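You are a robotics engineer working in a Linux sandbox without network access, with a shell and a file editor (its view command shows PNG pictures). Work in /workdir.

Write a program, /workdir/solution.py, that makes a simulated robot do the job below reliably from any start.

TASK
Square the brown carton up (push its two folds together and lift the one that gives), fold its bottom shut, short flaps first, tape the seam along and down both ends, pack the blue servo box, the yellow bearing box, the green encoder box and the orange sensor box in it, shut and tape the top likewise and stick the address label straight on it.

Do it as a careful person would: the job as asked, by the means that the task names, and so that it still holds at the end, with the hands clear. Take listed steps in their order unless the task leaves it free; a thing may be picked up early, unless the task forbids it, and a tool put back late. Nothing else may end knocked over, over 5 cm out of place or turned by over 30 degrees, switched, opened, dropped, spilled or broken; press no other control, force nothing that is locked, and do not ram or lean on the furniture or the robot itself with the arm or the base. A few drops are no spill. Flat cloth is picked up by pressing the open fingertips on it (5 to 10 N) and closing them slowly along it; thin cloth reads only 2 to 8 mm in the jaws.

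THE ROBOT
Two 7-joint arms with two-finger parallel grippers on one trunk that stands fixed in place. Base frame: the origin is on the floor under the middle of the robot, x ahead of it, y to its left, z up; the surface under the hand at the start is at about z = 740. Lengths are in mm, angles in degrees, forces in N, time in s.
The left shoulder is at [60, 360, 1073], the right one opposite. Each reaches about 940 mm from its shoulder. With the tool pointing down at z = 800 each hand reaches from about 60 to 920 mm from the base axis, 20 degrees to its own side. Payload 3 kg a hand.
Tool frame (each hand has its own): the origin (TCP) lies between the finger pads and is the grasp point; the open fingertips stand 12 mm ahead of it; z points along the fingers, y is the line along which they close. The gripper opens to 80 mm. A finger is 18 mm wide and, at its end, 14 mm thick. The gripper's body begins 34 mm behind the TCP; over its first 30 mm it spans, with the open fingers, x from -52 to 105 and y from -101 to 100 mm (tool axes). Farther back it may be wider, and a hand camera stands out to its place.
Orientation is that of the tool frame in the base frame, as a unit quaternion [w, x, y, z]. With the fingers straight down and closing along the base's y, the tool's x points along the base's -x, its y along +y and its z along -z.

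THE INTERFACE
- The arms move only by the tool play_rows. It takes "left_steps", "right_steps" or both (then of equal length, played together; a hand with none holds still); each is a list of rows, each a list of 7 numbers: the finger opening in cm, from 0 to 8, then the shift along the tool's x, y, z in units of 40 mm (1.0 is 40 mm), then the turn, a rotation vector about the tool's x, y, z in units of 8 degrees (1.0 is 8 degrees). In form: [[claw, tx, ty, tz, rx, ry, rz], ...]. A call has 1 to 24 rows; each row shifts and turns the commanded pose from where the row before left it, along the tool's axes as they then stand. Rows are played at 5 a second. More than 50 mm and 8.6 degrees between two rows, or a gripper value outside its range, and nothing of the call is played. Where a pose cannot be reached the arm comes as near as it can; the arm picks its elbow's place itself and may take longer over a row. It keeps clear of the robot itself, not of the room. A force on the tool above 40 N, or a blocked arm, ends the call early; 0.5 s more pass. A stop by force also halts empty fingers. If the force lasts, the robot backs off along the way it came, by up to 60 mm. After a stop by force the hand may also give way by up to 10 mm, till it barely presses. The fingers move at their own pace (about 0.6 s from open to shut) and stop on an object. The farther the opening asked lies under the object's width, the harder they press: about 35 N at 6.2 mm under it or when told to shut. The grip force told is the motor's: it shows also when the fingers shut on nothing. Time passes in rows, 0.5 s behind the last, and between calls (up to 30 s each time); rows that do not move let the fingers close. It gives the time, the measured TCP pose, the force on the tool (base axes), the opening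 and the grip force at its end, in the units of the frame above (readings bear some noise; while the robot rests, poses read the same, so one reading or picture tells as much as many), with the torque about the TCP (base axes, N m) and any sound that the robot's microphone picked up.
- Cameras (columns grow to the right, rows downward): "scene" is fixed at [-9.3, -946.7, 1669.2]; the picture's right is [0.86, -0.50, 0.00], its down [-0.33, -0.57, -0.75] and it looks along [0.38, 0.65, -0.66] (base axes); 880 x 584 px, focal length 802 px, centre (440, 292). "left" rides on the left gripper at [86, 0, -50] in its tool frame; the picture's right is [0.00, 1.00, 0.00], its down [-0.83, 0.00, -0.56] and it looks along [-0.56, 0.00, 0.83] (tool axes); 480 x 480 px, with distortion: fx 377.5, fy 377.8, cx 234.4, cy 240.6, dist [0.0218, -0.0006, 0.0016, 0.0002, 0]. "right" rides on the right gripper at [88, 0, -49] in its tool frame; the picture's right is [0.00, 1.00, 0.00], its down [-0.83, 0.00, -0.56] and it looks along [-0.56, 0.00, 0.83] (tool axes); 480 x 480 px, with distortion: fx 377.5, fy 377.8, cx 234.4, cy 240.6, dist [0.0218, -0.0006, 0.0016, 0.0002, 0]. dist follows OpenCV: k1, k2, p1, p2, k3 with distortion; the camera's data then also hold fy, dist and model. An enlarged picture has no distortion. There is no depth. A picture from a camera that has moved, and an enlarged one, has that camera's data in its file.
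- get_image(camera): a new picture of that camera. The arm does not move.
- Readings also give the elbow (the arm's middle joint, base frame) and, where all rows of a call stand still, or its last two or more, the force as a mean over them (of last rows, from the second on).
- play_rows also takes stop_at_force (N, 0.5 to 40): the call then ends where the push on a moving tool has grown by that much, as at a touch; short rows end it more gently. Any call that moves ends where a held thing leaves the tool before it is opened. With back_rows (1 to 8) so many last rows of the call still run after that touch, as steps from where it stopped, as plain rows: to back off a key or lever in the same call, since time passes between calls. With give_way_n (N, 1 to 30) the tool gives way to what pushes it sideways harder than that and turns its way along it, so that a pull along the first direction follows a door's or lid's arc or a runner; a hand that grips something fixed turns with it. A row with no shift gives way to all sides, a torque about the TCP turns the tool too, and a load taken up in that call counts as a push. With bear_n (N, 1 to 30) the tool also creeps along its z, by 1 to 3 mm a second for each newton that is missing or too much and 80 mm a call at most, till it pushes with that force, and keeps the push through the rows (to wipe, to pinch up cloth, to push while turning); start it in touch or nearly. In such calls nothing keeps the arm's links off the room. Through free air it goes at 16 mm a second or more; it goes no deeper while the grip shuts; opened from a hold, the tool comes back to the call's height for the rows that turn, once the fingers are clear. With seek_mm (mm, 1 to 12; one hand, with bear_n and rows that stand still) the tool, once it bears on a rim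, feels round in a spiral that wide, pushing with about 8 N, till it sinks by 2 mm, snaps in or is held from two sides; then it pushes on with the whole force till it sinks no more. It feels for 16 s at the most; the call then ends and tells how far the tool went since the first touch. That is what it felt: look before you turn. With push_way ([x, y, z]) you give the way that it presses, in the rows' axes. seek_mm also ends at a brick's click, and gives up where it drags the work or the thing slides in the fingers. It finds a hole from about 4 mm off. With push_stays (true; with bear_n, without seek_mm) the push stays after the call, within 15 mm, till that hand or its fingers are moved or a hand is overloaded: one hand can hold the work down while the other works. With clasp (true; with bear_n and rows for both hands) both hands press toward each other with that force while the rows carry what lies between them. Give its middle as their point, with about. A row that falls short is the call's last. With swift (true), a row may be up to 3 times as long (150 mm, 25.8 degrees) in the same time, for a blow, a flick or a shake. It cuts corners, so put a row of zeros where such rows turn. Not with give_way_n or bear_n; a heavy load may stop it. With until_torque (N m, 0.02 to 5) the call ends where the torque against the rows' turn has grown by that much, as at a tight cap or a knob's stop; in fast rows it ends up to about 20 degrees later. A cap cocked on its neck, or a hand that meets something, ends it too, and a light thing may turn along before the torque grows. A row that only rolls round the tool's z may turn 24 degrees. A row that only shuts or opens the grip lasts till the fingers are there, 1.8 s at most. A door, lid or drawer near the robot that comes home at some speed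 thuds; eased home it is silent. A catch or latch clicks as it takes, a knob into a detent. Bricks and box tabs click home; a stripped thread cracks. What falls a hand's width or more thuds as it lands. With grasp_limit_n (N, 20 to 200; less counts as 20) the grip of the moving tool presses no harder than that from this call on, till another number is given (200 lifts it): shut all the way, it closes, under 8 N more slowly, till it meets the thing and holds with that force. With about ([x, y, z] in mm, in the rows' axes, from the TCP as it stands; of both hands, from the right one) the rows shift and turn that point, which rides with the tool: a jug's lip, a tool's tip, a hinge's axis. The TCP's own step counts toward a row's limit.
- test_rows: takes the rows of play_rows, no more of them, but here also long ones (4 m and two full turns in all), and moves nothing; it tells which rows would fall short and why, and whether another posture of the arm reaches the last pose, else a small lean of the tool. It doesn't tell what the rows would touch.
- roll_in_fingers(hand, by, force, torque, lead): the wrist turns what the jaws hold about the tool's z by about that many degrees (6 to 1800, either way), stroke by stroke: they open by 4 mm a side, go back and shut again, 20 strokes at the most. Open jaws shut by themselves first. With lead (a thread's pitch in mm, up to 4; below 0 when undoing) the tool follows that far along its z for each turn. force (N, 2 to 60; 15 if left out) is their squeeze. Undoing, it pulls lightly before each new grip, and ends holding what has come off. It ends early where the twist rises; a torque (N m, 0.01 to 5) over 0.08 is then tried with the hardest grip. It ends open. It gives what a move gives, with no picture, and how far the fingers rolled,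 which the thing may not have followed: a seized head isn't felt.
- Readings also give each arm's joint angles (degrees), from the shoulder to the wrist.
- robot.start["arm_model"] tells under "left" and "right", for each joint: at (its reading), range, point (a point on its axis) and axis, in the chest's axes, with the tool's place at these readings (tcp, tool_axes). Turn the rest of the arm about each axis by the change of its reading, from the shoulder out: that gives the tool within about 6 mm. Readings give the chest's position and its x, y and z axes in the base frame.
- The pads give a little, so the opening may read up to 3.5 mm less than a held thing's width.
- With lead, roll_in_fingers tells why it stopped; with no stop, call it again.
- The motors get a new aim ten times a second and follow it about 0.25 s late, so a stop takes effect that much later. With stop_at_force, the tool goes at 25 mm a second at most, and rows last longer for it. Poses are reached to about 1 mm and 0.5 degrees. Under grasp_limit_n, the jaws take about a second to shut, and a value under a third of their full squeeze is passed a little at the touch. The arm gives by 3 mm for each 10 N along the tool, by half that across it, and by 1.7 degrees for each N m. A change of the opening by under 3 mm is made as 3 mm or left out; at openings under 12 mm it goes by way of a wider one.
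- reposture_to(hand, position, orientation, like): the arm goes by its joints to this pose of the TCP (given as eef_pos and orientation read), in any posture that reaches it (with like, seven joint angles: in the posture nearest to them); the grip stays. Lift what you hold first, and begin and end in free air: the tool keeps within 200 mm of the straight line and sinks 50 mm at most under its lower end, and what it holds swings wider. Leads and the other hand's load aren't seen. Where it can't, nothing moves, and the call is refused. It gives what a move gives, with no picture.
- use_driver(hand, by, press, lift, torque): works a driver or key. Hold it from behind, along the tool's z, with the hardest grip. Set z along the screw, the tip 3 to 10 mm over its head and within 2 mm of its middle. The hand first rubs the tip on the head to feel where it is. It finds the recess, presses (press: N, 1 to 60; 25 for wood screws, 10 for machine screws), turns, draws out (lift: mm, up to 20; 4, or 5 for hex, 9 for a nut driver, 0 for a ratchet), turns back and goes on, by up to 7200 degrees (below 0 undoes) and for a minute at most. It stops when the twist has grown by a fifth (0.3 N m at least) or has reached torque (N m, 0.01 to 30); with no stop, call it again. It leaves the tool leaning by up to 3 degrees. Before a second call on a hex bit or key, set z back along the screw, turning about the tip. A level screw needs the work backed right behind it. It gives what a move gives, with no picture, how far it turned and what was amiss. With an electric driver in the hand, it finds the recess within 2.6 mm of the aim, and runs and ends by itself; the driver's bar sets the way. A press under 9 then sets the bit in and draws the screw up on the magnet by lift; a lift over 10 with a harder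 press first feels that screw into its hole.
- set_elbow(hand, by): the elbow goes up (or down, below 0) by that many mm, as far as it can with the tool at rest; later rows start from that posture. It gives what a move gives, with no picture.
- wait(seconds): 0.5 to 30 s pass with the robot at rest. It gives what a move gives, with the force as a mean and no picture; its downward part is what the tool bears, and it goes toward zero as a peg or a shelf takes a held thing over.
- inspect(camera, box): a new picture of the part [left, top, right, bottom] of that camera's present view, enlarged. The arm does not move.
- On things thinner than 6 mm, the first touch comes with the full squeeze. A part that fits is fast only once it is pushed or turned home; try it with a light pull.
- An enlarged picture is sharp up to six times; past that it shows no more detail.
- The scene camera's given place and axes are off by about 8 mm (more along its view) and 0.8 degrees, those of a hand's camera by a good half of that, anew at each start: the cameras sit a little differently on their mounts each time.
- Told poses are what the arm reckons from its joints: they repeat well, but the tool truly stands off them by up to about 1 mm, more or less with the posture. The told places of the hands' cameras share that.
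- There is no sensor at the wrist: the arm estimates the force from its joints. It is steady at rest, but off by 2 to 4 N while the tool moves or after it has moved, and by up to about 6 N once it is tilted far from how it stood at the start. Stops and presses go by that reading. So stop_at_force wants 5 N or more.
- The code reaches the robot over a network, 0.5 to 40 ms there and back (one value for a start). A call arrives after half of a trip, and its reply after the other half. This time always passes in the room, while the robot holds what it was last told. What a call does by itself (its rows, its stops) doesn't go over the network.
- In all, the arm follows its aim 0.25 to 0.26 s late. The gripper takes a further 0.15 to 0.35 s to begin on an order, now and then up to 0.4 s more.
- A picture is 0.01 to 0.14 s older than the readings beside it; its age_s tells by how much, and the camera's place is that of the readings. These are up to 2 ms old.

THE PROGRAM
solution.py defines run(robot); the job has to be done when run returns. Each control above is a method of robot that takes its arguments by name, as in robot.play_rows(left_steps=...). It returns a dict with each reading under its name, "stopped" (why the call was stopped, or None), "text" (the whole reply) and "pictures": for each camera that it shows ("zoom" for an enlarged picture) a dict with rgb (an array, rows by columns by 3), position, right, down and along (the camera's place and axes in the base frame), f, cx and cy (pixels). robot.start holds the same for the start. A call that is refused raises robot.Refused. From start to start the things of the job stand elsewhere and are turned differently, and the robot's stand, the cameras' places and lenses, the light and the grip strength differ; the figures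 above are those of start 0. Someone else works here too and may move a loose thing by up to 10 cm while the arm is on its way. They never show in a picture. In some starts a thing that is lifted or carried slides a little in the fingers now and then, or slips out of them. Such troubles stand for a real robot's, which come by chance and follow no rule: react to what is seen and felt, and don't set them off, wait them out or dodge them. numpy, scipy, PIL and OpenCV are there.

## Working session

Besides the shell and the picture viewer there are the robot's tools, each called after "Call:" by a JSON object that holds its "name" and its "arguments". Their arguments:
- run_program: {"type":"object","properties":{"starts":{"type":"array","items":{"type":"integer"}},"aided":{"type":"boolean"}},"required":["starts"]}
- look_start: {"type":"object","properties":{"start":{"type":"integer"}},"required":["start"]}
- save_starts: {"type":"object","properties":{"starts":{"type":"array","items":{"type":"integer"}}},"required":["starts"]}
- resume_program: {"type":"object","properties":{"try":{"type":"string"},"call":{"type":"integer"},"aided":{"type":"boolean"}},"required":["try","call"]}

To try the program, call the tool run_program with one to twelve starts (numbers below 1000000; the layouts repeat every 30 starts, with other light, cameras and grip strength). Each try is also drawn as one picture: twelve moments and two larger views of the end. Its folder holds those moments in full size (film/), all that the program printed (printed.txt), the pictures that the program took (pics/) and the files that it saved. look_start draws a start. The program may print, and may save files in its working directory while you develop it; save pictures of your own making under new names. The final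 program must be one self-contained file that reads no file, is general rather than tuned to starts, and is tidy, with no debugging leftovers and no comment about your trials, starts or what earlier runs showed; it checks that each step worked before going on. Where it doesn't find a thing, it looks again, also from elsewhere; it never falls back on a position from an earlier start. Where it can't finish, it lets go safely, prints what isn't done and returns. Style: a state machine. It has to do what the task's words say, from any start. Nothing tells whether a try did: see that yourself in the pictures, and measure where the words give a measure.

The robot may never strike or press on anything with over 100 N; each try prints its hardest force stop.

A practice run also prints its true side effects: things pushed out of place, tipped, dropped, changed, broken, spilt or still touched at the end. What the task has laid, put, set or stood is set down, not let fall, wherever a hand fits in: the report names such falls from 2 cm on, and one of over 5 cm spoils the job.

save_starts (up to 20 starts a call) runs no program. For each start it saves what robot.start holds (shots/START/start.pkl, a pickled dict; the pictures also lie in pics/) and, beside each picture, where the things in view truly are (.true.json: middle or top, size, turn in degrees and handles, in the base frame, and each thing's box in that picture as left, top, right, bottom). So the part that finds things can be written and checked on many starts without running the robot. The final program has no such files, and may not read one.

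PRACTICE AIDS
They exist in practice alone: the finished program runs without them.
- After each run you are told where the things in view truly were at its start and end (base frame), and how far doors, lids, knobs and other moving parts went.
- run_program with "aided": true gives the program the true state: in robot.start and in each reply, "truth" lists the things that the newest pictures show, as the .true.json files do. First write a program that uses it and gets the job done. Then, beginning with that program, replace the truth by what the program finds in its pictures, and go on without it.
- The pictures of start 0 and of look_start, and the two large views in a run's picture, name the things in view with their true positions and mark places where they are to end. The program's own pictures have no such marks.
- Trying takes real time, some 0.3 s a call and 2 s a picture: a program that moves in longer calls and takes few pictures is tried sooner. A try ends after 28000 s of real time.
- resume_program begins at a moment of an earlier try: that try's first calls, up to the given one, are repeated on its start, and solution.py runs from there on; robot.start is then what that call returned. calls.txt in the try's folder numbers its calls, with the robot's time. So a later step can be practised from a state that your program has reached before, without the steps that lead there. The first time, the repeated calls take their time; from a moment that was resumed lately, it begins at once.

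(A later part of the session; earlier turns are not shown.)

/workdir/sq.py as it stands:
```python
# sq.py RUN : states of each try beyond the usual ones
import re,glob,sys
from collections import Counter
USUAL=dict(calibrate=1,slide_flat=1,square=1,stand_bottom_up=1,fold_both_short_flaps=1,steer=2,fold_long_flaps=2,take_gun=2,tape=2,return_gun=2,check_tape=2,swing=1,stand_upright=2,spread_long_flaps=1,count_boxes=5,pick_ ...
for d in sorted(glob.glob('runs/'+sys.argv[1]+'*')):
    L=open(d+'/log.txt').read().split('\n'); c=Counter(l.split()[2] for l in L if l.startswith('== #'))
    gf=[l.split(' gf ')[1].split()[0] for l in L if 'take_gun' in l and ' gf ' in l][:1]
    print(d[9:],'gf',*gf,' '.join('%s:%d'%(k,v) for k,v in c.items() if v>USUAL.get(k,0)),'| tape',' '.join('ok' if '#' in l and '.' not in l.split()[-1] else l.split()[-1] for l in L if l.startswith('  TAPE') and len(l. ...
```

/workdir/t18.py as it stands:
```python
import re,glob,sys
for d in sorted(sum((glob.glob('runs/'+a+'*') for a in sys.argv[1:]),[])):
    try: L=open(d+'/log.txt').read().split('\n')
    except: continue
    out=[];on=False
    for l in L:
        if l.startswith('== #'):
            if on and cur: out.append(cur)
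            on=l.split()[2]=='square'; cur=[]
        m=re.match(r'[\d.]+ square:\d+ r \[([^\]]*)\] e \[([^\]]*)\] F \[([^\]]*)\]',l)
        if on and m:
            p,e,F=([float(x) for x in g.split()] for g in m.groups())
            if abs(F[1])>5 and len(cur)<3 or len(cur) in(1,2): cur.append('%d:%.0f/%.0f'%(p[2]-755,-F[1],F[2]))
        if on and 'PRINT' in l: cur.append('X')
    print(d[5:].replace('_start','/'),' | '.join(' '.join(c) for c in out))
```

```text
truly, parts that move: brown carton back top flap turns from 90 (shut) to 0 (open) degrees: 0 at the start, -94.1 to 90.3 on the way, 90.2 at the end; brown carton back wall turns from 90 (shut) to 0 (open) degrees: 178 at the start, 45 to 178 on the way, 90.8 at the end; brown carton front top flap turns from 90 (shut) to 0 (open) degrees: 0 at the start, -93.9 to 90.3 on the way, 90.3 at the end; brown carton left top flap turns from 90 (shut) to 0 (open) degrees: 0 at the start, 0 to 152.3 on the way, 90.4 at the end; brown carton back bottom flap turns from 90 (shut) to 0 (open) degrees: 0 at the start, -0.1 to 90.4 on the way, 90 at the end; brown carton left wall turns from 90 (shut) to 0 (open) degrees: 2 at the start, 2 to 135 on the way, 89.2 at the end; brown carton left bottom flap turns from 90 (shut) to 0 (open) degrees: 0 at the start, 0 to 151.4 on the way, 89.7 at the end; brown carton front bottom flap turns from 90 (shut) to 0 (open) degrees: 0 at the start, 0 to 90.4 on the way, 90 at the end
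The carton is packed, taped and labelled.

start 48: the program ran to its end; ended at 1191 s after 549 calls; force stops 0; side effects: none; picture: runs/074_start48/film.png
truly, at the start (base frame, mm): blue servo box middle [425.0, 162.0, 769.0], turned -83.0 degrees; brown carton inside top [413.0, -123.0, 823.0], turned -103.0 degrees; yellow bearing box middle [437.0, 68.0, 763.0], turned -83.0 degrees; green encoder box middle [339.0, 151.0, 766.0], turned -83.0 degrees; orange sensor box middle [351.0, 57.0, 767.0], turned -83.0 degrees; address label middle [558.0, 110.0, 815.0], turned -59.0 degrees; carton leaflet middle [732.0, -191.0, 873.0], turned -84.0 degrees; label feeder middle [597.0, 134.0, 777.0], turned -59.0 degrees; brown carton back top flap middle [509.0, -310.0, 751.0], turned to 0.0 degrees (shut 90.0, open 0.0); brown carton right top flap middle [499.0, -338.0, 745.0], turned to -0.0 degrees (shut 90.0, open 0.0); brown carton front top flap middle [546.0, -154.0, 742.0], turned to 0.0 degrees (shut 90.0, open 0.0); brown carton left top flap middle [549.0, -124.0, 748.0], turned to 0.0 degrees (shut 90.0, open 0.0); brown carton back wall middle [420.0, -289.0, 751.0], turned to 178.0 degrees (shut 90.0, open 0.0); brown carton right wall middle [413.0, -319.0, 745.0], turned to 2.0 degrees (shut 90.0, open 0.0); brown carton left wall middle [464.0, -104.0, 748.0], turned to 2.0 degrees (shut 90.0, open 0.0); red tape gun middle [462.0, -529.0, 769.0], turned 13.0 degrees
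truly, at the end (base frame, mm): brown carton middle [389.0, -133.0, 792.0], turned 39.0 degrees; address label middle [473.0, -238.0, 845.0], turned 129.0 degrees; red tape gun middle [463.0, -529.0, 769.0], turned 13.0 degrees; green hose plug middle [406.0, 492.0, 756.0], turned 0.0 degrees; blue hose plug middle [365.0, 492.0, 756.0], turned 0.0 degrees; red hose plug middle [447.0, 492.0, 756.0], turned 0.0 degrees; yellow hose plug middle [324.0, 492.0, 756.0], turned 0.0 degrees; brown carton left top flap middle [385.0, -240.0, 837.0], turned to 92.9 degrees (shut 90.0, open 0.0); brown carton back top flap middle [467.0, -227.0, 843.0], turned to 90.2 degrees (shut 90.0, open 0.0); hose board middle [380.0, 720.0, 744.0], turned -90.0 degrees; brown carton left wall middle [354.0, -266.0, 792.0], turned to 89.5 degrees (shut 90.0, open 0.0); brown carton back wall middle [493.0, -259.0, 792.0], turned to 90.5 degrees (shut 90.0, open 0.0); air test panel middle [563.0, 720.0, 761.0], turned -90.0 degrees
truly, parts that move: brown carton back top flap turns from 90 (shut) to 0 (open) degrees: 0 at the start, -93.9 to 90.3 on the way, 90.2 at the end; brown carton right top flap turns from 90 (shut) to 0 (open) degrees: -0 at the start, -0.3 to 150.7 on the way, 90 at the end; brown carton front top flap turns from 90 (shut) to 0 (open) degrees: 0 at the start, -93.7 to 90.3 on the way, 90.3 at the end; brown carton left top flap turns from 90 (shut) to 0 (open) degrees: 0 at the start, 0 to 156.3 on the way, 92.9 at the end; brown carton back wall turns from 90 (shut) to 0 (open) degrees: 178 at the start, 45 to 178 on the way, 90.5 at the end; brown carton right wall turns from 90 (shut) to 0 (open) degrees: 2 at the start, 2 to 135 on the way, 89.5 at the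 end; brown carton left wall turns from 90 (shut) to 0 (open) degrees: 2 at the start, 2 to 135 on the way, 89.5 at the end; brown carton right bottom flap turns from 90 (shut) to 0 (open) degrees: -0 at the start, -0 to 151.9 on the way, 89.7 at the end
The carton is packed, taped and labelled.

start 49: the program ran to its end; ended at 1185 s after 549 calls; force stops 0; side effects: none; picture: runs/074_start49/film.png
truly, at the start (base frame, mm): brown carton middle [380.0, -169.0, 742.0], turned -79.0 degrees; blue servo box middle [452.0, 161.0, 769.0], turned -107.0 degrees; brown carton inside top [336.0, -177.0, 823.0], turned -79.0 degrees; address label middle [583.0, 136.0, 815.0], turned -98.0 degrees; label feeder middle [628.0, 130.0, 777.0], turned -98.0 degrees; brown carton back top flap middle [500.0, -308.0, 751.0], turned to 0.0 degrees (shut 90.0, open 0.0); brown carton back wall middle [411.0, -326.0, 751.0], turned to 178.0 degrees (shut 90.0, open 0.0); red tape gun middle [453.0, -511.0, 769.0], turned -5.0 degrees; brown carton front top flap middle [469.0, -151.0, 742.0], turned to 0.0 degrees (shut 90.0, open 0.0); picking board middle [393.0, 131.0, 744.0], turned -107.0 degrees; carton leaflet middle [779.0, -210.0, 873.0], turned -95.0 degrees; brown carton back bottom flap middle [321.0, -343.0, 751.0], turned to 0.0 degrees (shut 90.0, open 0.0); brown carton left top flap middle [460.0, -122.0, 748.0], turned to 0.0 degrees (shut 90.0, open 0.0); brown carton left wall middle [374.0, -139.0, 748.0], turned to 2.0 degrees (shut 90.0, open 0.0); brown carton front bottom flap middle [290.0, -187.0, 742.0], turned to 0.0 degrees (shut 90.0, open 0.0); brown carton left bottom flap middle [288.0, -156.0, 748.0], turned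 to 0.0 degrees (shut 90.0, open 0.0)
truly, at the end (base frame, mm): brown carton middle [389.0, -135.0, 792.0], turned 40.0 degrees; address label middle [466.0, -241.0, 845.0], turned 129.0 degrees; red tape gun middle [452.0, -515.0, 769.0], turned -7.0 degrees; brown carton left top flap middle [387.0, -243.0, 839.0], turned to 90.5 degrees (shut 90.0, open 0.0); brown carton back top flap middle [468.0, -229.0, 843.0], turned to 90.2 degrees (shut 90.0, open 0.0); brown carton left wall middle [356.0, -269.0, 792.0], turned to 89.6 degrees (shut 90.0, open 0.0); brown carton back wall middle [494.0, -261.0, 792.0], turned to 90.4 degrees (shut 90.0, open 0.0); brown carton front top flap middle [415.0, -166.0, 843.0], turned to 90.3 degrees (shut 90.0, open 0.0)
truly, parts that move: brown carton back top flap turns from 90 (shut) to 0 (open) degrees: 0 at the start, -94.4 to 90.3 on the way, 90.2 at the end; brown carton back wall turns from 90 (shut) to 0 (open) degrees: 178 at the start, 45 to 178 on the way, 90.4 at the end; brown carton front top flap turns from 90 (shut) to 0 (open) degrees: 0 at the start, -94 to 90.3 on the way, 90.3 at the end; brown carton back bottom flap turns from 90 (shut) to 0 (open) degrees: 0 at the start, -0.1 to 90.3 on the way, 90 at the end; brown carton left top flap turns from 90 (shut) to 0 (open) degrees: 0 at the start, 0 to 152.3 on the way, 90.5 at the end; brown carton left wall turns from 90 (shut) to 0 (open) degrees: 2 at the start, 2 to 135 on the way, 89.6 at the end; brown carton front bottom flap turns from 90 (shut) to 0 (open) degrees: 0 at the start, 0 to 90.4 on the way, 90 at the end; brown carton left bottom flap turns from 90 (shut) to 0 (open) degrees: 0 at the start, 0 to 152.6 on the way, 89.7 at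 the end
The carton is packed, taped and labelled.

start 50: the program ran to its end; ended at 1343 s after 608 calls; force stops 0; side effects: none; picture: runs/074_start50/film.png
truly, at the start (base frame, mm): blue servo box middle [430.0, 193.0, 769.0], turned -87.0 degrees; brown carton inside top [380.0, -154.0, 823.0], turned -63.0 degrees; yellow bearing box middle [436.0, 98.0, 763.0], turned -87.0 degrees; green encoder box middle [345.0, 188.0, 766.0], turned -87.0 degrees; orange sensor box middle [350.0, 93.0, 767.0], turned -87.0 degrees; address label middle [547.0, 147.0, 815.0], turned -123.0 degrees; carton leaflet middle [758.0, -236.0, 873.0], turned -85.0 degrees; label feeder middle [585.0, 122.0, 777.0], turned -123.0 degrees; brown carton back top flap middle [573.0, -236.0, 751.0], turned to 0.0 degrees (shut 90.0, open 0.0); brown carton right top flap middle [583.0, -264.0, 745.0], turned to -0.0 degrees (shut 90.0, open 0.0); brown carton back wall middle [491.0, -277.0, 751.0], turned to 178.0 degrees (shut 90.0, open 0.0); brown carton right wall middle [505.0, -304.0, 745.0], turned to 2.0 degrees (shut 90.0, open 0.0); picking board middle [385.0, 145.0, 744.0], turned -87.0 degrees; brown carton right bottom flap middle [426.0, -343.0, 745.0], turned to -0.0 degrees (shut 90.0, open 0.0); brown carton back bottom flap middle [409.0, -318.0, 751.0], turned to 0.0 degrees (shut 90.0, open 0.0); brown carton front top flap middle [501.0, -93.0, 742.0], turned to 0.0 degrees (shut 90.0, open 0.0)
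truly, at the end (base frame, mm): brown carton middle [384.0, -133.0, 792.0], turned 39.0 degrees; address label middle [469.0, -242.0, 845.0], turned 130.0 degrees; red tape gun middle [455.0, -517.0, 769.0], turned -8.0 degrees; green hose plug middle [406.0, 492.0, 756.0], turned 0.0 degrees; blue hose plug middle [365.0, 492.0, 756.0], turned 0.0 degrees; red hose plug middle [447.0, 492.0, 756.0], turned 0.0 degrees; yellow hose plug middle [324.0, 492.0, 756.0], turned 0.0 degrees; brown carton left top flap middle [380.0, -241.0, 839.0], turned to 90.2 degrees (shut 90.0, open 0.0); brown carton back top flap middle [462.0, -228.0, 843.0], turned to 90.2 degrees (shut 90.0, open 0.0); hose board middle [380.0, 720.0, 744.0], turned -90.0 degrees; brown carton left wall middle [348.0, -267.0, 792.0], turned to 89.3 degrees (shut 90.0, open 0.0); brown carton back wall middle [487.0, -260.0, 792.0], turned to 90.7 degrees (shut 90.0, open 0.0); air test panel middle [563.0, 720.0, 761.0], turned -90.0 degrees
truly, parts that move: brown carton back top flap turns from 90 (shut) to 0 (open) degrees: 0 at the start, -94.2 to 90.3 on the way, 90.2 at the end; brown carton right top flap turns from 90 (shut) to 0 (open) degrees: -0 at the start, -0.2 to 152.4 on the way, 90.5 at the end; brown carton back wall turns from 90 (shut) to 0 (open) degrees: 178 at the start, 45 to 178 on the way, 90.7 at the end; brown carton right wall turns from 90 (shut) to 0 (open) degrees: 2 at the start, 2 to 135 on the way, 89.3 at the end; brown carton right bottom flap turns from 90 (shut) to 0 (open) degrees: -0 at the start, -0 to 153.9 on the way, 89.7 at the end; brown carton back bottom flap turns from 90 (shut) to 0 (open) degrees: 0 at the start, 0 to 90.5 on the way, 90 at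 the end; brown carton front top flap turns from 90 (shut) to 0 (open) degrees: 0 at the start, -93.7 to 90.3 on the way, 90.3 at the end; brown carton left top flap turns from 90 (shut) to 0 (open) degrees: 0 at the start, 0 to 151.7 on the way, 90.2 at the end
pick_box: something is in the way of the fingers
The carton is packed, taped and labelled.

start 51: the program ran to its end; ended at 1379 s after 649 calls; force stops 0; side effects: none; picture: runs/074_start51/film.png
truly, at the start (base frame, mm): blue servo box middle [424.0, 182.0, 769.0], turned -83.0 degrees; brown carton inside top [371.0, -152.0, 823.0], turned -65.0 degrees; yellow bearing box middle [436.0, 88.0, 763.0], turned -83.0 degrees; green encoder box middle [338.0, 172.0, 766.0], turned -83.0 degrees; orange sensor box middle [350.0, 77.0, 767.0], turned -83.0 degrees; address label middle [578.0, 136.0, 815.0], turned -91.0 degrees; carton leaflet middle [741.0, -174.0, 873.0], turned -77.0 degrees; label feeder middle [624.0, 136.0, 777.0], turned -91.0 degrees; brown carton back top flap middle [562.0, -240.0, 751.0], turned to 0.0 degrees (shut 90.0, open 0.0); brown carton right top flap middle [571.0, -268.0, 745.0], turned to -0.0 degrees (shut 90.0, open 0.0); picking board middle [382.0, 132.0, 744.0], turned -83.0 degrees; brown carton right wall middle [492.0, -305.0, 745.0], turned to 2.0 degrees (shut 90.0, open 0.0); brown carton back wall middle [479.0, -278.0, 751.0], turned to 178.0 degrees (shut 90.0, open 0.0); brown carton right bottom flap middle [412.0, -342.0, 745.0], turned to -0.0 degrees (shut 90.0, open 0.0); brown carton back bottom flap middle [396.0, -316.0, 751.0], turned to 0.0 degrees (shut 90.0, open 0.0); red tape gun middle [450.0, -524.0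, 769.0], turned 16.0 degrees
truly, at the end (base frame, mm): brown carton middle [390.0, -131.0, 792.0], turned 39.0 degrees; address label middle [475.0, -237.0, 845.0], turned 129.0 degrees; red tape gun middle [449.0, -528.0, 769.0], turned 15.0 degrees; green hose plug middle [406.0, 492.0, 756.0], turned 0.0 degrees; blue hose plug middle [365.0, 492.0, 756.0], turned 0.0 degrees; red hose plug middle [447.0, 492.0, 756.0], turned 0.0 degrees; yellow hose plug middle [324.0, 492.0, 756.0], turned 0.0 degrees; brown carton left top flap middle [387.0, -240.0, 839.0], turned to 90.7 degrees (shut 90.0, open 0.0); brown carton back top flap middle [468.0, -226.0, 843.0], turned to 90.2 degrees (shut 90.0, open 0.0); hose board middle [380.0, 720.0, 744.0], turned -90.0 degrees; brown carton left wall middle [356.0, -265.0, 792.0], turned to 89.8 degrees (shut 90.0, open 0.0); brown carton back wall middle [494.0, -257.0, 792.0], turned to 90.2 degrees (shut 90.0, open 0.0); air test panel middle [563.0, 720.0, 761.0], turned -90.0 degrees
truly, parts that move: brown carton back top flap turns from 90 (shut) to 0 (open) degrees: 0 at the start, -93.8 to 90.3 on the way, 90.2 at the end; brown carton right top flap turns from 90 (shut) to 0 (open) degrees: -0 at the start, -0.5 to 149 on the way, 90 at the end; brown carton right wall turns from 90 (shut) to 0 (open) degrees: 2 at the start, 2 to 135 on the way, 89.8 at the end; brown carton back wall turns from 90 (shut) to 0 (open) degrees: 178 at the start, 45 to 178 on the way, 90.2 at the end; brown carton right bottom flap turns from 90 (shut) to 0 (open) degrees: -0 at the start, -0 to 152.9 on the way, 89.7 at the end; brown carton back bottom flap turns from 90 (shut) to 0 (open) degrees: 0 at the start,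 -0.1 to 90.3 on the way, 90 at the end; brown carton left top flap turns from 90 (shut) to 0 (open) degrees: 0 at the start, 0 to 152.8 on the way, 90.7 at the end; brown carton front top flap turns from 90 (shut) to 0 (open) degrees: 0 at the start, -93.8 to 90.3 on the way, 90.3 at the end
take_gun: stopped in row 5 (right hand): the held thing left the tool; the commanded pose is now the measured one
pick_box: stopped in row 5 (right hand): the held thing left the tool; the commanded pose is now the measured one
pick_box: it is no longer where it was seen
The carton is packed, taped and labelled.

start 52: the program ran to its end; ended at 1275 s after 584 calls; force stops 0; side effects: none; picture: runs/074_start52/film.png
truly, at the start (base frame, mm): blue servo box middle [430.0, 195.0, 769.0], turned -84.0 degrees; brown carton inside top [446.0, -135.0, 823.0], turned -114.0 degrees; yellow bearing box middle [440.0, 101.0, 763.0], turned -84.0 degrees; green encoder box middle [345.0, 186.0, 766.0], turned -84.0 degrees; orange sensor box middle [355.0, 91.0, 767.0], turned -84.0 degrees; address label middle [525.0, 99.0, 815.0], turned -93.0 degrees; brown carton left wall middle [499.0, -125.0, 748.0], turned to 2.0 degrees (shut 90.0, open 0.0); brown carton left top flap middle [579.0, -160.0, 748.0], turned to 0.0 degrees (shut 90.0, open 0.0); brown carton front top flap middle [571.0, -189.0, 742.0], turned to 0.0 degrees (shut 90.0, open 0.0); brown carton back wall middle [423.0, -299.0, 751.0], turned to 178.0 degrees (shut 90.0, open 0.0); brown carton back top flap middle [507.0, -336.0, 751.0], turned to 0.0 degrees (shut 90.0, open 0.0); label feeder middle [570.0, 97.0, 777.0], turned -93.0 degrees; brown carton left bottom flap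 middle [419.0, -90.0, 748.0], turned to 0.0 degrees (shut 90.0, open 0.0); brown carton right wall middle [411.0, -327.0, 745.0], turned to 2.0 degrees (shut 90.0, open 0.0); brown carton front bottom flap middle [403.0, -116.0, 742.0], turned to 0.0 degrees (shut 90.0, open 0.0); brown carton right top flap middle [491.0, -362.0, 745.0], turned to -0.0 degrees (shut 90.0, open 0.0)
truly, at the end (base frame, mm): brown carton middle [388.0, -128.0, 792.0], turned 40.0 degrees; address label middle [476.0, -237.0, 845.0], turned 130.0 degrees; red tape gun middle [455.0, -558.0, 769.0], turned -3.0 degrees; green hose plug middle [406.0, 492.0, 756.0], turned 0.0 degrees; blue hose plug middle [365.0, 492.0, 756.0], turned 0.0 degrees; red hose plug middle [447.0, 492.0, 756.0], turned 0.0 degrees; yellow hose plug middle [324.0, 492.0, 756.0], turned 0.0 degrees; brown carton left top flap middle [385.0, -237.0, 837.0], turned to 92.9 degrees (shut 90.0, open 0.0); hose board middle [380.0, 720.0, 744.0], turned -90.0 degrees; brown carton back top flap middle [467.0, -223.0, 843.0], turned to 90.3 degrees (shut 90.0, open 0.0); brown carton left wall middle [354.0, -263.0, 792.0], turned to 89.6 degrees (shut 90.0, open 0.0); brown carton back wall middle [493.0, -254.0, 792.0], turned to 90.4 degrees (shut 90.0, open 0.0); air test panel middle [563.0, 720.0, 761.0], turned -90.0 degrees
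truly, parts that move: brown carton left wall turns from 90 (shut) to 0 (open) degrees: 2 at the start, 2 to 135 on the way, 89.6 at the end; brown carton left top flap turns from 90 (shut) to 0 (open) degrees: 0 at the start, 0 to 156.2 on the way, 92.9 at the end; brown carton front top flap turns from 90 (shut) to 0 (open) degrees: 0 at the start, -93.8 to 90.4 on the way, 90.4 at the end; brown carton back wall turns from 90 (shut) to 0 (open) degrees: 178 at the start, 45 to 178 on the way, 90.4 at the end; brown carton back top flap turns from 90 (shut) to 0 (open) degrees: 0 at the start, -94.7 to 90.4 on the way, 90.3 at the end; brown carton left bottom flap turns from 90 (shut) to 0 (open) degrees: 0 at the start, 0 to 149.7 on the way, 89.7 at the end; brown carton right wall turns from 90 (shut) to 0 (open) degrees: 2 at the start, 2 to 135 on the way, 89.6 at the end; brown carton front bottom flap turns from 90 (shut) to 0 (open) degrees: 0 at the start, 0 to 90.3 on the way, 90 at the end
pick_box: it is no longer where it was seen
The carton is packed, taped and labelled.

start 53: the program ran to its end; ended at 1199 s after 549 calls; force stops 0; side effects: none; picture: runs/074_start53/film.png
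truly, at the start (base frame, mm): brown carton middle [469.0, -126.0, 742.0], turned -96.0 degrees; blue servo box middle [420.0, 179.0, 769.0], turned -84.0 degrees; brown carton inside top [424.0, -122.0, 823.0], turned -96.0 degrees; yellow bearing box middle [430.0, 85.0, 763.0], turned -84.0 degrees; green encoder box middle [335.0, 170.0, 766.0], turned -84.0 degrees; orange sensor box middle [345.0, 76.0, 767.0], turned -84.0 degrees; address label middle [517.0, 116.0, 815.0], turned -96.0 degrees; carton leaflet middle [745.0, -212.0, 873.0], turned -89.0 degrees; brown carton back top flap middle [544.0, -294.0, 751.0], turned to 0.0 degrees (shut 90.0, open 0.0); brown carton front top flap middle [560.0, -135.0, 742.0], turned to 0.0 degrees (shut 90.0, open 0.0); brown carton left top flap middle [559.0, -104.0, 748.0], turned to 0.0 degrees (shut 90.0, open 0.0); brown carton right top flap middle [537.0, -323.0, 745.0], turned to -0.0 degrees (shut 90.0, open 0.0); brown carton back wall middle [453.0, -285.0, 751.0], turned to 178.0 degrees (shut 90.0, open 0.0); brown carton left wall middle [472.0, -96.0, 748.0], turned to 2.0 degrees (shut 90.0, open 0.0); brown carton right wall middle [450.0, -315.0, 745.0], turned to 2.0 degrees (shut 90.0, open 0.0); label feeder middle [563.0, 112.0, 777.0], turned -96.0 degrees
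truly, at the end (base frame, mm): brown carton middle [392.0, -133.0, 792.0], turned 41.0 degrees; address label middle [477.0, -235.0, 845.0], turned 131.0 degrees; red tape gun middle [458.0, -517.0, 769.0], turned 1.0 degrees; brown carton left top flap middle [391.0, -241.0, 838.0], turned to 91.7 degrees (shut 90.0, open 0.0); brown carton back top flap middle [473.0, -226.0, 843.0], turned to 90.3 degrees (shut 90.0, open 0.0); brown carton left wall middle [360.0, -268.0, 792.0], turned to 89.5 degrees (shut 90.0, open 0.0); brown carton back wall middle [499.0, -257.0, 792.0], turned to 90.5 degrees (shut 90.0, open 0.0)
truly, parts that move: brown carton back top flap turns from 90 (shut) to 0 (open) degrees: 0 at the start, -94.4 to 90.4 on the way, 90.3 at the end; brown carton front top flap turns from 90 (shut) to 0 (open) degrees: 0 at the start, -94.3 to 90.4 on the way, 90.4 at the end; brown carton left top flap turns from 90 (shut) to 0 (open) degrees: 0 at the start, 0 to 154.1 on the way, 91.7 at the end; brown carton right top flap turns from 90 (shut) to 0 (open) degrees: -0 at the start, -0 to 154.3 on the way, 91.7 at the end; brown carton back wall turns from 90 (shut) to 0 (open) degrees: 178 at the start, 45 to 178 on the way, 90.5 at the end; brown carton left wall turns from 90 (shut) to 0 (open) degrees: 2 at the start, 2 to 135 on the way, 89.5 at the end; brown carton right wall turns from 90 (shut) to 0 (open) degrees: 2 at the start, 2 to 135 on the way, 89.5 at the end; brown carton right bottom flap turns from 90 (shut) to 0 (open) degrees: -0 at the start, -0 to 153 on the way, 89.7 at the end
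The carton is packed, taped and labelled.

start 54: the program ran to its end; ended at 1178 s after 549 calls; force stops 1, the hardest at 40 N; side effects: none; picture: runs/074_start54/film.png
truly, at the start (base frame, mm): blue servo box middle [416.0, 183.0, 769.0], turned -80.0 degrees; brown carton inside top [406.0, -133.0, 823.0], turned -100.0 degrees; yellow bearing box middle [432.0, 89.0, 763.0], turned -80.0 degrees; green encoder box middle [331.0, 169.0, 766.0], turned -80.0 degrees; orange sensor box middle [347.0, 75.0, 767.0], turned -80.0 degrees; address label middle [561.0, 134.0, 815.0], turned -101.0 degrees; label feeder middle [605.0, 125.0, 777.0], turned -101.0 degrees; picking board middle [376.0, 131.0, 744.0], turned -80.0 degrees; brown carton back top flap middle [514.0, -313.0, 751.0], turned to 0.0 degrees (shut 90.0, open 0.0); carton leaflet middle [794.0, -182.0, 873.0], turned -88.0 degrees; brown carton right top flap middle [505.0, -342.0, 745.0], turned to -0.0 degrees (shut 90.0, open 0.0); brown carton front top flap middle [540.0, -156.0, 742.0], turned to 0.0 degrees (shut 90.0, open 0.0); brown carton back wall middle [424.0, -298.0, 751.0], turned to 178.0 degrees (shut 90.0, open 0.0); brown carton left top flap middle [541.0, -125.0, 748.0], turned to 0.0 degrees (shut 90.0, open 0.0); brown carton right wall middle [419.0, -328.0, 745.0], turned to 2.0 degrees (shut 90.0, open 0.0); brown carton left wall middle [455.0, -111.0, 748.0], turned to 2.0 degrees (shut 90.0, open 0.0)
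truly, at the end (base frame, mm): brown carton middle [384.0, -132.0, 792.0], turned 40.0 degrees; address label middle [468.0, -236.0, 845.0], turned 130.0 degrees; red tape gun middle [464.0, -522.0, 769.0], turned 1.0 degrees; brown carton left top flap middle [382.0, -240.0, 838.0], turned to 91.1 degrees (shut 90.0, open 0.0); brown carton back top flap middle [464.0, -225.0, 843.0], turned to 90.2 degrees (shut 90.0, open 0.0); hose board middle [380.0, 720.0, 744.0], turned -90.0 degrees; brown carton left wall middle [351.0, -266.0, 792.0], turned to 89.5 degrees (shut 90.0, open 0.0); brown carton back wall middle [490.0, -257.0, 792.0], turned to 90.5 degrees (shut 90.0, open 0.0); air test panel middle [563.0, 720.0, 761.0], turned -90.0 degrees
truly, parts that move: brown carton back top flap turns from 90 (shut) to 0 (open) degrees: 0 at the start, -94.2 to 90.4 on the way, 90.2 at the end; brown carton right top flap turns from 90 (shut) to 0 (open) degrees: -0 at the start, -0.3 to 149.1 on the way, 90.4 at the end; brown carton front top flap turns from 90 (shut) to 0 (open) degrees: 0 at the start, -93.9 to 90.4 on the way, 90.3 at the end; brown carton back wall turns from 90 (shut) to 0 (open) degrees: 178 at the start, 45 to 178 on the way, 90.5 at the end; brown carton left top flap turns from 90 (shut) to 0 (open) degrees: 0 at the start, 0 to 153.1 on the way, 91.1 at the end; brown carton right wall turns from 90 (shut) to 0 (open) degrees: 2 at the start, 2 to 135 on the way, 89.5 at the end; brown carton left wall turns from 90 (shut) to 0 (open) degrees: 2 at the start, 2 to 135 on the way, 89.5 at the end; brown carton left bottom flap turns from 90 (shut) to 0 (open) degrees: 0 at the start, 0 to 148.1 on the way, 89.7 at the end
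The carton is packed, taped and labelled.

start 55: the program ran to its end; ended at 1190 s after 549 calls; force stops 0; side effects: none; picture: runs/074_start55/film.png
truly, at the start (base frame, mm): blue servo box middle [454.0, 164.0, 769.0], turned -104.0 degrees; brown carton inside top [376.0, -114.0, 823.0], turned -106.0 degrees; yellow bearing box middle [432.0, 71.0, 763.0], turned -104.0 degrees; green encoder box middle [370.0, 184.0, 766.0], turned -104.0 degrees; orange sensor box middle [348.0, 92.0, 767.0], turned -104.0 degrees; address label middle [575.0, 108.0, 815.0], turned -85.0 degrees; carton leaflet middle [788.0, -193.0, 873.0], turned -96.0 degrees; brown carton back top flap middle [464.0, -304.0, 751.0], turned to 0.0 degrees (shut 90.0, open 0.0); brown carton right top flap middle [453.0, -332.0, 745.0], turned to -0.0 degrees (shut 90.0, open 0.0); brown carton front top flap middle [507.0, -150.0, 742.0], turned to 0.0 degrees (shut 90.0, open 0.0); label feeder middle [620.0, 112.0, 777.0], turned -85.0 degrees; brown carton left top flap middle [512.0, -120.0, 748.0], turned to 0.0 degrees (shut 90.0, open 0.0); brown carton back wall middle [376.0, -280.0, 751.0], turned to 178.0 degrees (shut 90.0, open 0.0); brown carton right wall middle [368.0, -309.0, 745.0], turned to 2.0 degrees (shut 90.0, open 0.0); red hose plug middle [447.0, 492.0, 756.0], turned 0.0 degrees; brown carton left wall middle [427.0, -97.0, 748.0], turned to 2.0 degrees (shut 90.0, open 0.0)
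truly, at the end (base frame, mm): brown carton middle [388.0, -138.0, 792.0], turned 40.0 degrees; address label middle [475.0, -238.0, 845.0], turned 131.0 degrees; red tape gun middle [446.0, -554.0, 769.0], turned -18.0 degrees; green hose plug middle [406.0, 492.0, 756.0], turned 0.0 degrees; blue hose plug middle [365.0, 492.0, 756.0], turned 0.0 degrees; red hose plug middle [447.0, 492.0, 756.0], turned 0.0 degrees; yellow hose plug middle [324.0, 492.0, 756.0], turned 0.0 degrees; brown carton left top flap middle [387.0, -245.0, 837.0], turned to 92.8 degrees (shut 90.0, open 0.0); brown carton back top flap middle [470.0, -229.0, 843.0], turned to 90.3 degrees (shut 90.0, open 0.0); hose board middle [380.0, 720.0, 744.0], turned -90.0 degrees; brown carton left wall middle [357.0, -272.0, 792.0], turned to 88.8 degrees (shut 90.0, open 0.0); brown carton back wall middle [496.0, -260.0, 792.0], turned to 91.2 degrees (shut 90.0, open 0.0); air test panel middle [563.0, 720.0, 761.0], turned -90.0 degrees; brown carton front top flap middle [414.0, -169.0, 843.0], turned to 90.4 degrees (shut 90.0, open 0.0)
truly, parts that move: brown carton back top flap turns from 90 (shut) to 0 (open) degrees: 0 at the start, -94 to 90.4 on the way, 90.3 at the end; brown carton right top flap turns from 90 (shut) to 0 (open) degrees: -0 at the start, -0.2 to 155.6 on the way, 92.4 at the end; brown carton front top flap turns from 90 (shut) to 0 (open) degrees: 0 at the start, -94.3 to 90.4 on the way, 90.4 at the end; brown carton left top flap turns from 90 (shut) to 0 (open) degrees: 0 at the start, 0 to 155.9 on the way, 92.8 at the end; brown carton back wall turns from 90 (shut) to 0 (open) degrees: 178 at the start, 45 to 178 on the way, 91.2 at the end; brown carton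 right wall turns from 90 (shut) to 0 (open) degrees: 2 at the start, 2 to 135 on the way, 88.8 at the end; brown carton left wall turns from 90 (shut) to 0 (open) degrees: 2 at the start, 2 to 135 on the way, 88.8 at the end; brown carton left bottom flap turns from 90 (shut) to 0 (open) degrees: 0 at the start, 0 to 152.1 on the way, 89.7 at the end
The carton is packed, taped and labelled.

start 56: the program ran to its end; ended at 1199 s after 549 calls; force stops 0; side effects: none; picture: runs/074_start56/film.png
truly, at the start (base frame, mm): brown carton middle [438.0, -148.0, 742.0], turned -77.0 degrees; blue servo box middle [426.0, 166.0, 769.0], turned -77.0 degrees; brown carton inside top [394.0, -157.0, 823.0], turned -77.0 degrees; yellow bearing box middle [447.0, 74.0, 763.0], turned -77.0 degrees; green encoder box middle [342.0, 148.0, 766.0], turned -77.0 degrees; orange sensor box middle [363.0, 55.0, 767.0], turned -77.0 degrees; address label middle [583.0, 121.0, 815.0], turned -76.0 degrees; label feeder middle [627.0, 133.0, 777.0], turned -76.0 degrees; brown carton back top flap middle [562.0, -283.0, 751.0], turned to 0.0 degrees (shut 90.0, open 0.0); carton leaflet middle [735.0, -181.0, 873.0], turned -80.0 degrees; picking board middle [389.0, 112.0, 744.0], turned -77.0 degrees; brown carton back wall middle [473.0, -304.0, 751.0], turned to 178.0 degrees (shut 90.0, open 0.0); brown carton back bottom flap middle [384.0, -324.0, 751.0], turned to 0.0 degrees (shut 90.0, open 0.0); brown carton front top flap middle [527.0, -127.0, 742.0], turned to 0.0 degrees (shut 90.0, open 0.0); brown carton left top flap middle [516.0, -99.0, 748.0], turned to 0.0 degrees (shut 90.0, open 0.0); brown carton left wall middle [431.0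, -118.0, 748.0], turned to 2.0 degrees (shut 90.0, open 0.0)
truly, at the end (base frame, mm): brown carton middle [386.0, -134.0, 792.0], turned 40.0 degrees; address label middle [473.0, -239.0, 845.0], turned 130.0 degrees; red tape gun middle [463.0, -547.0, 769.0], turned -15.0 degrees; brown carton left top flap middle [384.0, -241.0, 838.0], turned to 91.5 degrees (shut 90.0, open 0.0); brown carton back top flap middle [466.0, -227.0, 843.0], turned to 90.2 degrees (shut 90.0, open 0.0); brown carton left wall middle [353.0, -267.0, 792.0], turned to 88.9 degrees (shut 90.0, open 0.0); brown carton back wall middle [492.0, -258.0, 792.0], turned to 91.1 degrees (shut 90.0, open 0.0)
truly, parts that move: brown carton back top flap turns from 90 (shut) to 0 (open) degrees: 0 at the start, -94.2 to 90.3 on the way, 90.2 at the end; brown carton back wall turns from 90 (shut) to 0 (open) degrees: 178 at the start, 45 to 178 on the way, 91.1 at the end; brown carton back bottom flap turns from 90 (shut) to 0 (open) degrees: 0 at the start, -0.1 to 90.4 on the way, 90 at the end; brown carton front top flap turns from 90 (shut) to 0 (open) degrees: 0 at the start, -93.6 to 90.4 on the way, 90.3 at the end; brown carton left top flap turns from 90 (shut) to 0 (open) degrees: 0 at the start, 0 to 153.8 on the way, 91.5 at the end; brown carton left wall turns from 90 (shut) to 0 (open) degrees: 2 at the start, 2 to 135 on the way, 88.9 at the end; brown carton left bottom flap turns from 90 (shut) to 0 (open) degrees: 0 at the start, 0 to 148.6 on the way, 89.7 at the end; brown carton front bottom flap turns from 90 (shut) to 0 (open) degrees: 0 at the start, 0 to 90.4 on the way, 90 at the end
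The carton is packed, taped and labelled.
```

```bash
cd /workdir; cp src/job.py old/job_074.py; cp src/core.py old/core_074.py; cp src/sight.py old/sight_074.py; python3 sq.py 074; python3 t18.py 074 | tr '\n' ';'; echo; grep -B2 -A3 "stopped:.*40 N" runs/074_start54/log.txt runs/074_start46/log.txt | grep -v "??" | cut -c14-190; grep -B9 "PRINT pick_box" runs/074_start50/log.txt | grep -v "??" | cut -c1-170; grep -E "GUN|take_gun:11(49|5)" runs/074_start45/log.txt | cut -c1-150 | head -5
```

```text
start45 gf 31.2 take_gun:8 recover:9 | tape 
start46 gf 26.3 stand_upright:3 recover:3 count_boxes:6 pick_box:5 | tape ok ok ok ok
start47 gf 37.8  | tape ok ok ok ok
start48 gf 21.3  | tape ok ok ok ok
start49 gf 23.2  | tape ok ok ok ok
start50 gf 37.5 fold_both_short_flaps:3 count_boxes:6 pick_box:5 recover:2 | tape ok ok ok ok
start51 gf 44.7 take_gun:3 recover:4 count_boxes:7 pick_box:6 | tape ok ok ok ok
start52 gf 21.9 count_boxes:6 pick_box:5 recover:2 | tape ok ok ok ok
start53 gf 39.4  | tape ok ok ok ok
start54 gf 30.1  | tape ok ok ok ok
start55 gf 44.4  | tape ok ok ok ok
start56 gf 41.1  | tape ok ok ok ok
074/45 0:21/4 49:11/4 158:-0/10;074/46 0:22/-2 49:14/-0 158:3/3;074/47 0:22/0 49:13/2 158:2/2;074/48 0:20/-1 49:11/1 158:6/5;074/49 0:24/-1 49:14/1 158:3/-2;074/50 0:22/2 49:11/3 158:0/4;074/51 0:23/-0 49:13/1 158:3/2;074/52 0:23/1 49:15/4 158:2/9;074/53 0:21/1 49:14/-0 158:4/13;074/54 0:23/1 49:15/4 158:3/5;074/55 0:22/0 49:12/3 158:2/3;074/56 0:24/-0 49:15/2 158:3/2;
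t54/log.txt-1110.8 take_label:1350 r [534 140 830] e [ 0.2 -0.4 -0.3] F [-0.9  1.4  0.3] op 39.9 q [50, 41, 4, 102, -80, 45, 37]
t54/log.txt:  stopped: stopped in row 1 (right hand): the force on the tool passed its limit at 40 N (the readings are from after the stop); the commanded pose is now the measur
t54/log.txt-1112.0 take_label:1351 Gr [534 140 830] e [ 0.  -0.   3.6] F [-2.   0.5  0.5] op 0.3 gf 30.4 q [50, 40, 4, 102, -80, 45, 37]
t54/log.txt-1116.5 take_label:1353 r [505 146 916] e [-1.9  0.4  2.9] F [ 0.7  0.2 -1. ] op 0.3 q [50, 29, 7, 108, -73, 49, 30]
t54/log.txt-1117.4 take_label:1354 r [ 505  146 1000] e [-1.9  0.6  2.9] F [-1.   0.8 -0.9] op 0.3 q [49, 21, 9, 108, -66, 52, 21]

t46/log.txt-399.4 clasp_and_turn:975 Sr [ 459 -348 1072] e [ 0.  -0.  -0.1] F [ 0.8 -1.   2.6] op 80.0 q [-21, 1, -9, 140, 68, 107, 101]
t46/log.txt:  stopped: stopped in row 5 (left hand): the force on the tool passed its limit at 40 N (the readings are from after the stop); the commanded pose is now the measure
t46/log.txt-401.3 clasp_and_turn:976 l [ 468 -104  888] e [0. 0. 0.] F [ 2.3  1.6 -2.7] op 49.9 q [17, 35, 16, 120, 101, 70, 89]
t46/log.txt-401.3 clasp_and_turn:976 r [ 459 -311  884] e [0. 0. 0.] F [ 1.9 -0.7  0.6] op 49.9 q [-18, 28, -5, 136, 70, 98, 79]
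t46/log.txt-  PRINT stand_upright: stopped in row 5 (left hand): the force on the tool passed its limit at 40 N (the readings are from after the stop); the commanded pose is now
  BOX v64 orange [349.9  91.6 766.3] h93.1 tilt 0 0.86 | true [350.0, 93.0, 767.0] h-87.0 tilt 0
  BOX v64 yellow [435.8  96.3 762.1] h92.8 tilt 1 0.84 | true [436.0, 98.0, 763.0] h-87.0 tilt 0
772.6 pick_box:1277 Sr [350  92 980] e [ 0.1 -0.1  0.5] F [-0.9 -0.2  0.3] op 79.9 q [63, 1, -1, 136, -56, 36, -77]
774.2 pick_box:1278 r [350  92 840] e [-0.1 -0.1  0.1] F [ 0.5 -0.5  0.1] op 79.9 q [66, 20, -7, 133, -76, 27, -53]
  CLOSE v65 [349.9  91.6 766.3] h93.1 tilt 0 -> [349.1  93.4 766.3] h93.1 tilt 0
775.8 pick_box:1280 r [350  92 815] e [ 0.   0.2 -0.1] F [-0.5  0.2 -0.1] op 70.0 q [67, 24, -7, 131, -80, 26, -49]
  stopped: stopped in row 6 (right hand): the force on the tool changed by as much as was asked; the commanded pose now lies on the row's line, as far along as the tool g
777.7 pick_box:1281 r [350  93 800] e [0. 0. 0.] F [-0.1 -0.1 -0.1] op 70.0 q [67, 26, -7, 130, -82, 26, -46]
  PRINT pick_box: something is in the way of the fingers
  GUN v24 [ 371.4 -521.7  769. ] h-13.2 tilt 0 0.71 | true (array([ 371.3, -522.3,  769. ]), -13.0, 0)
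268.6 take_gun:1149 r [ 537 -560 1076] e [0. 0. 0.] F [-2.8 -1.   3.9] op 0.0 q [-43, 32, 30, 78, -15, 124, 1]
  GUN v29 None  | true (array([ 541.8, -412.5,  767. ]), -71.0, 176)
  GUN v31 None  | true (array([ 541.8, -412.5,  767. ]), -71.0, 176)
  GUN v33 None  | true (array([ 541.8, -412.5,  767. ]), -71.0, 176)
```

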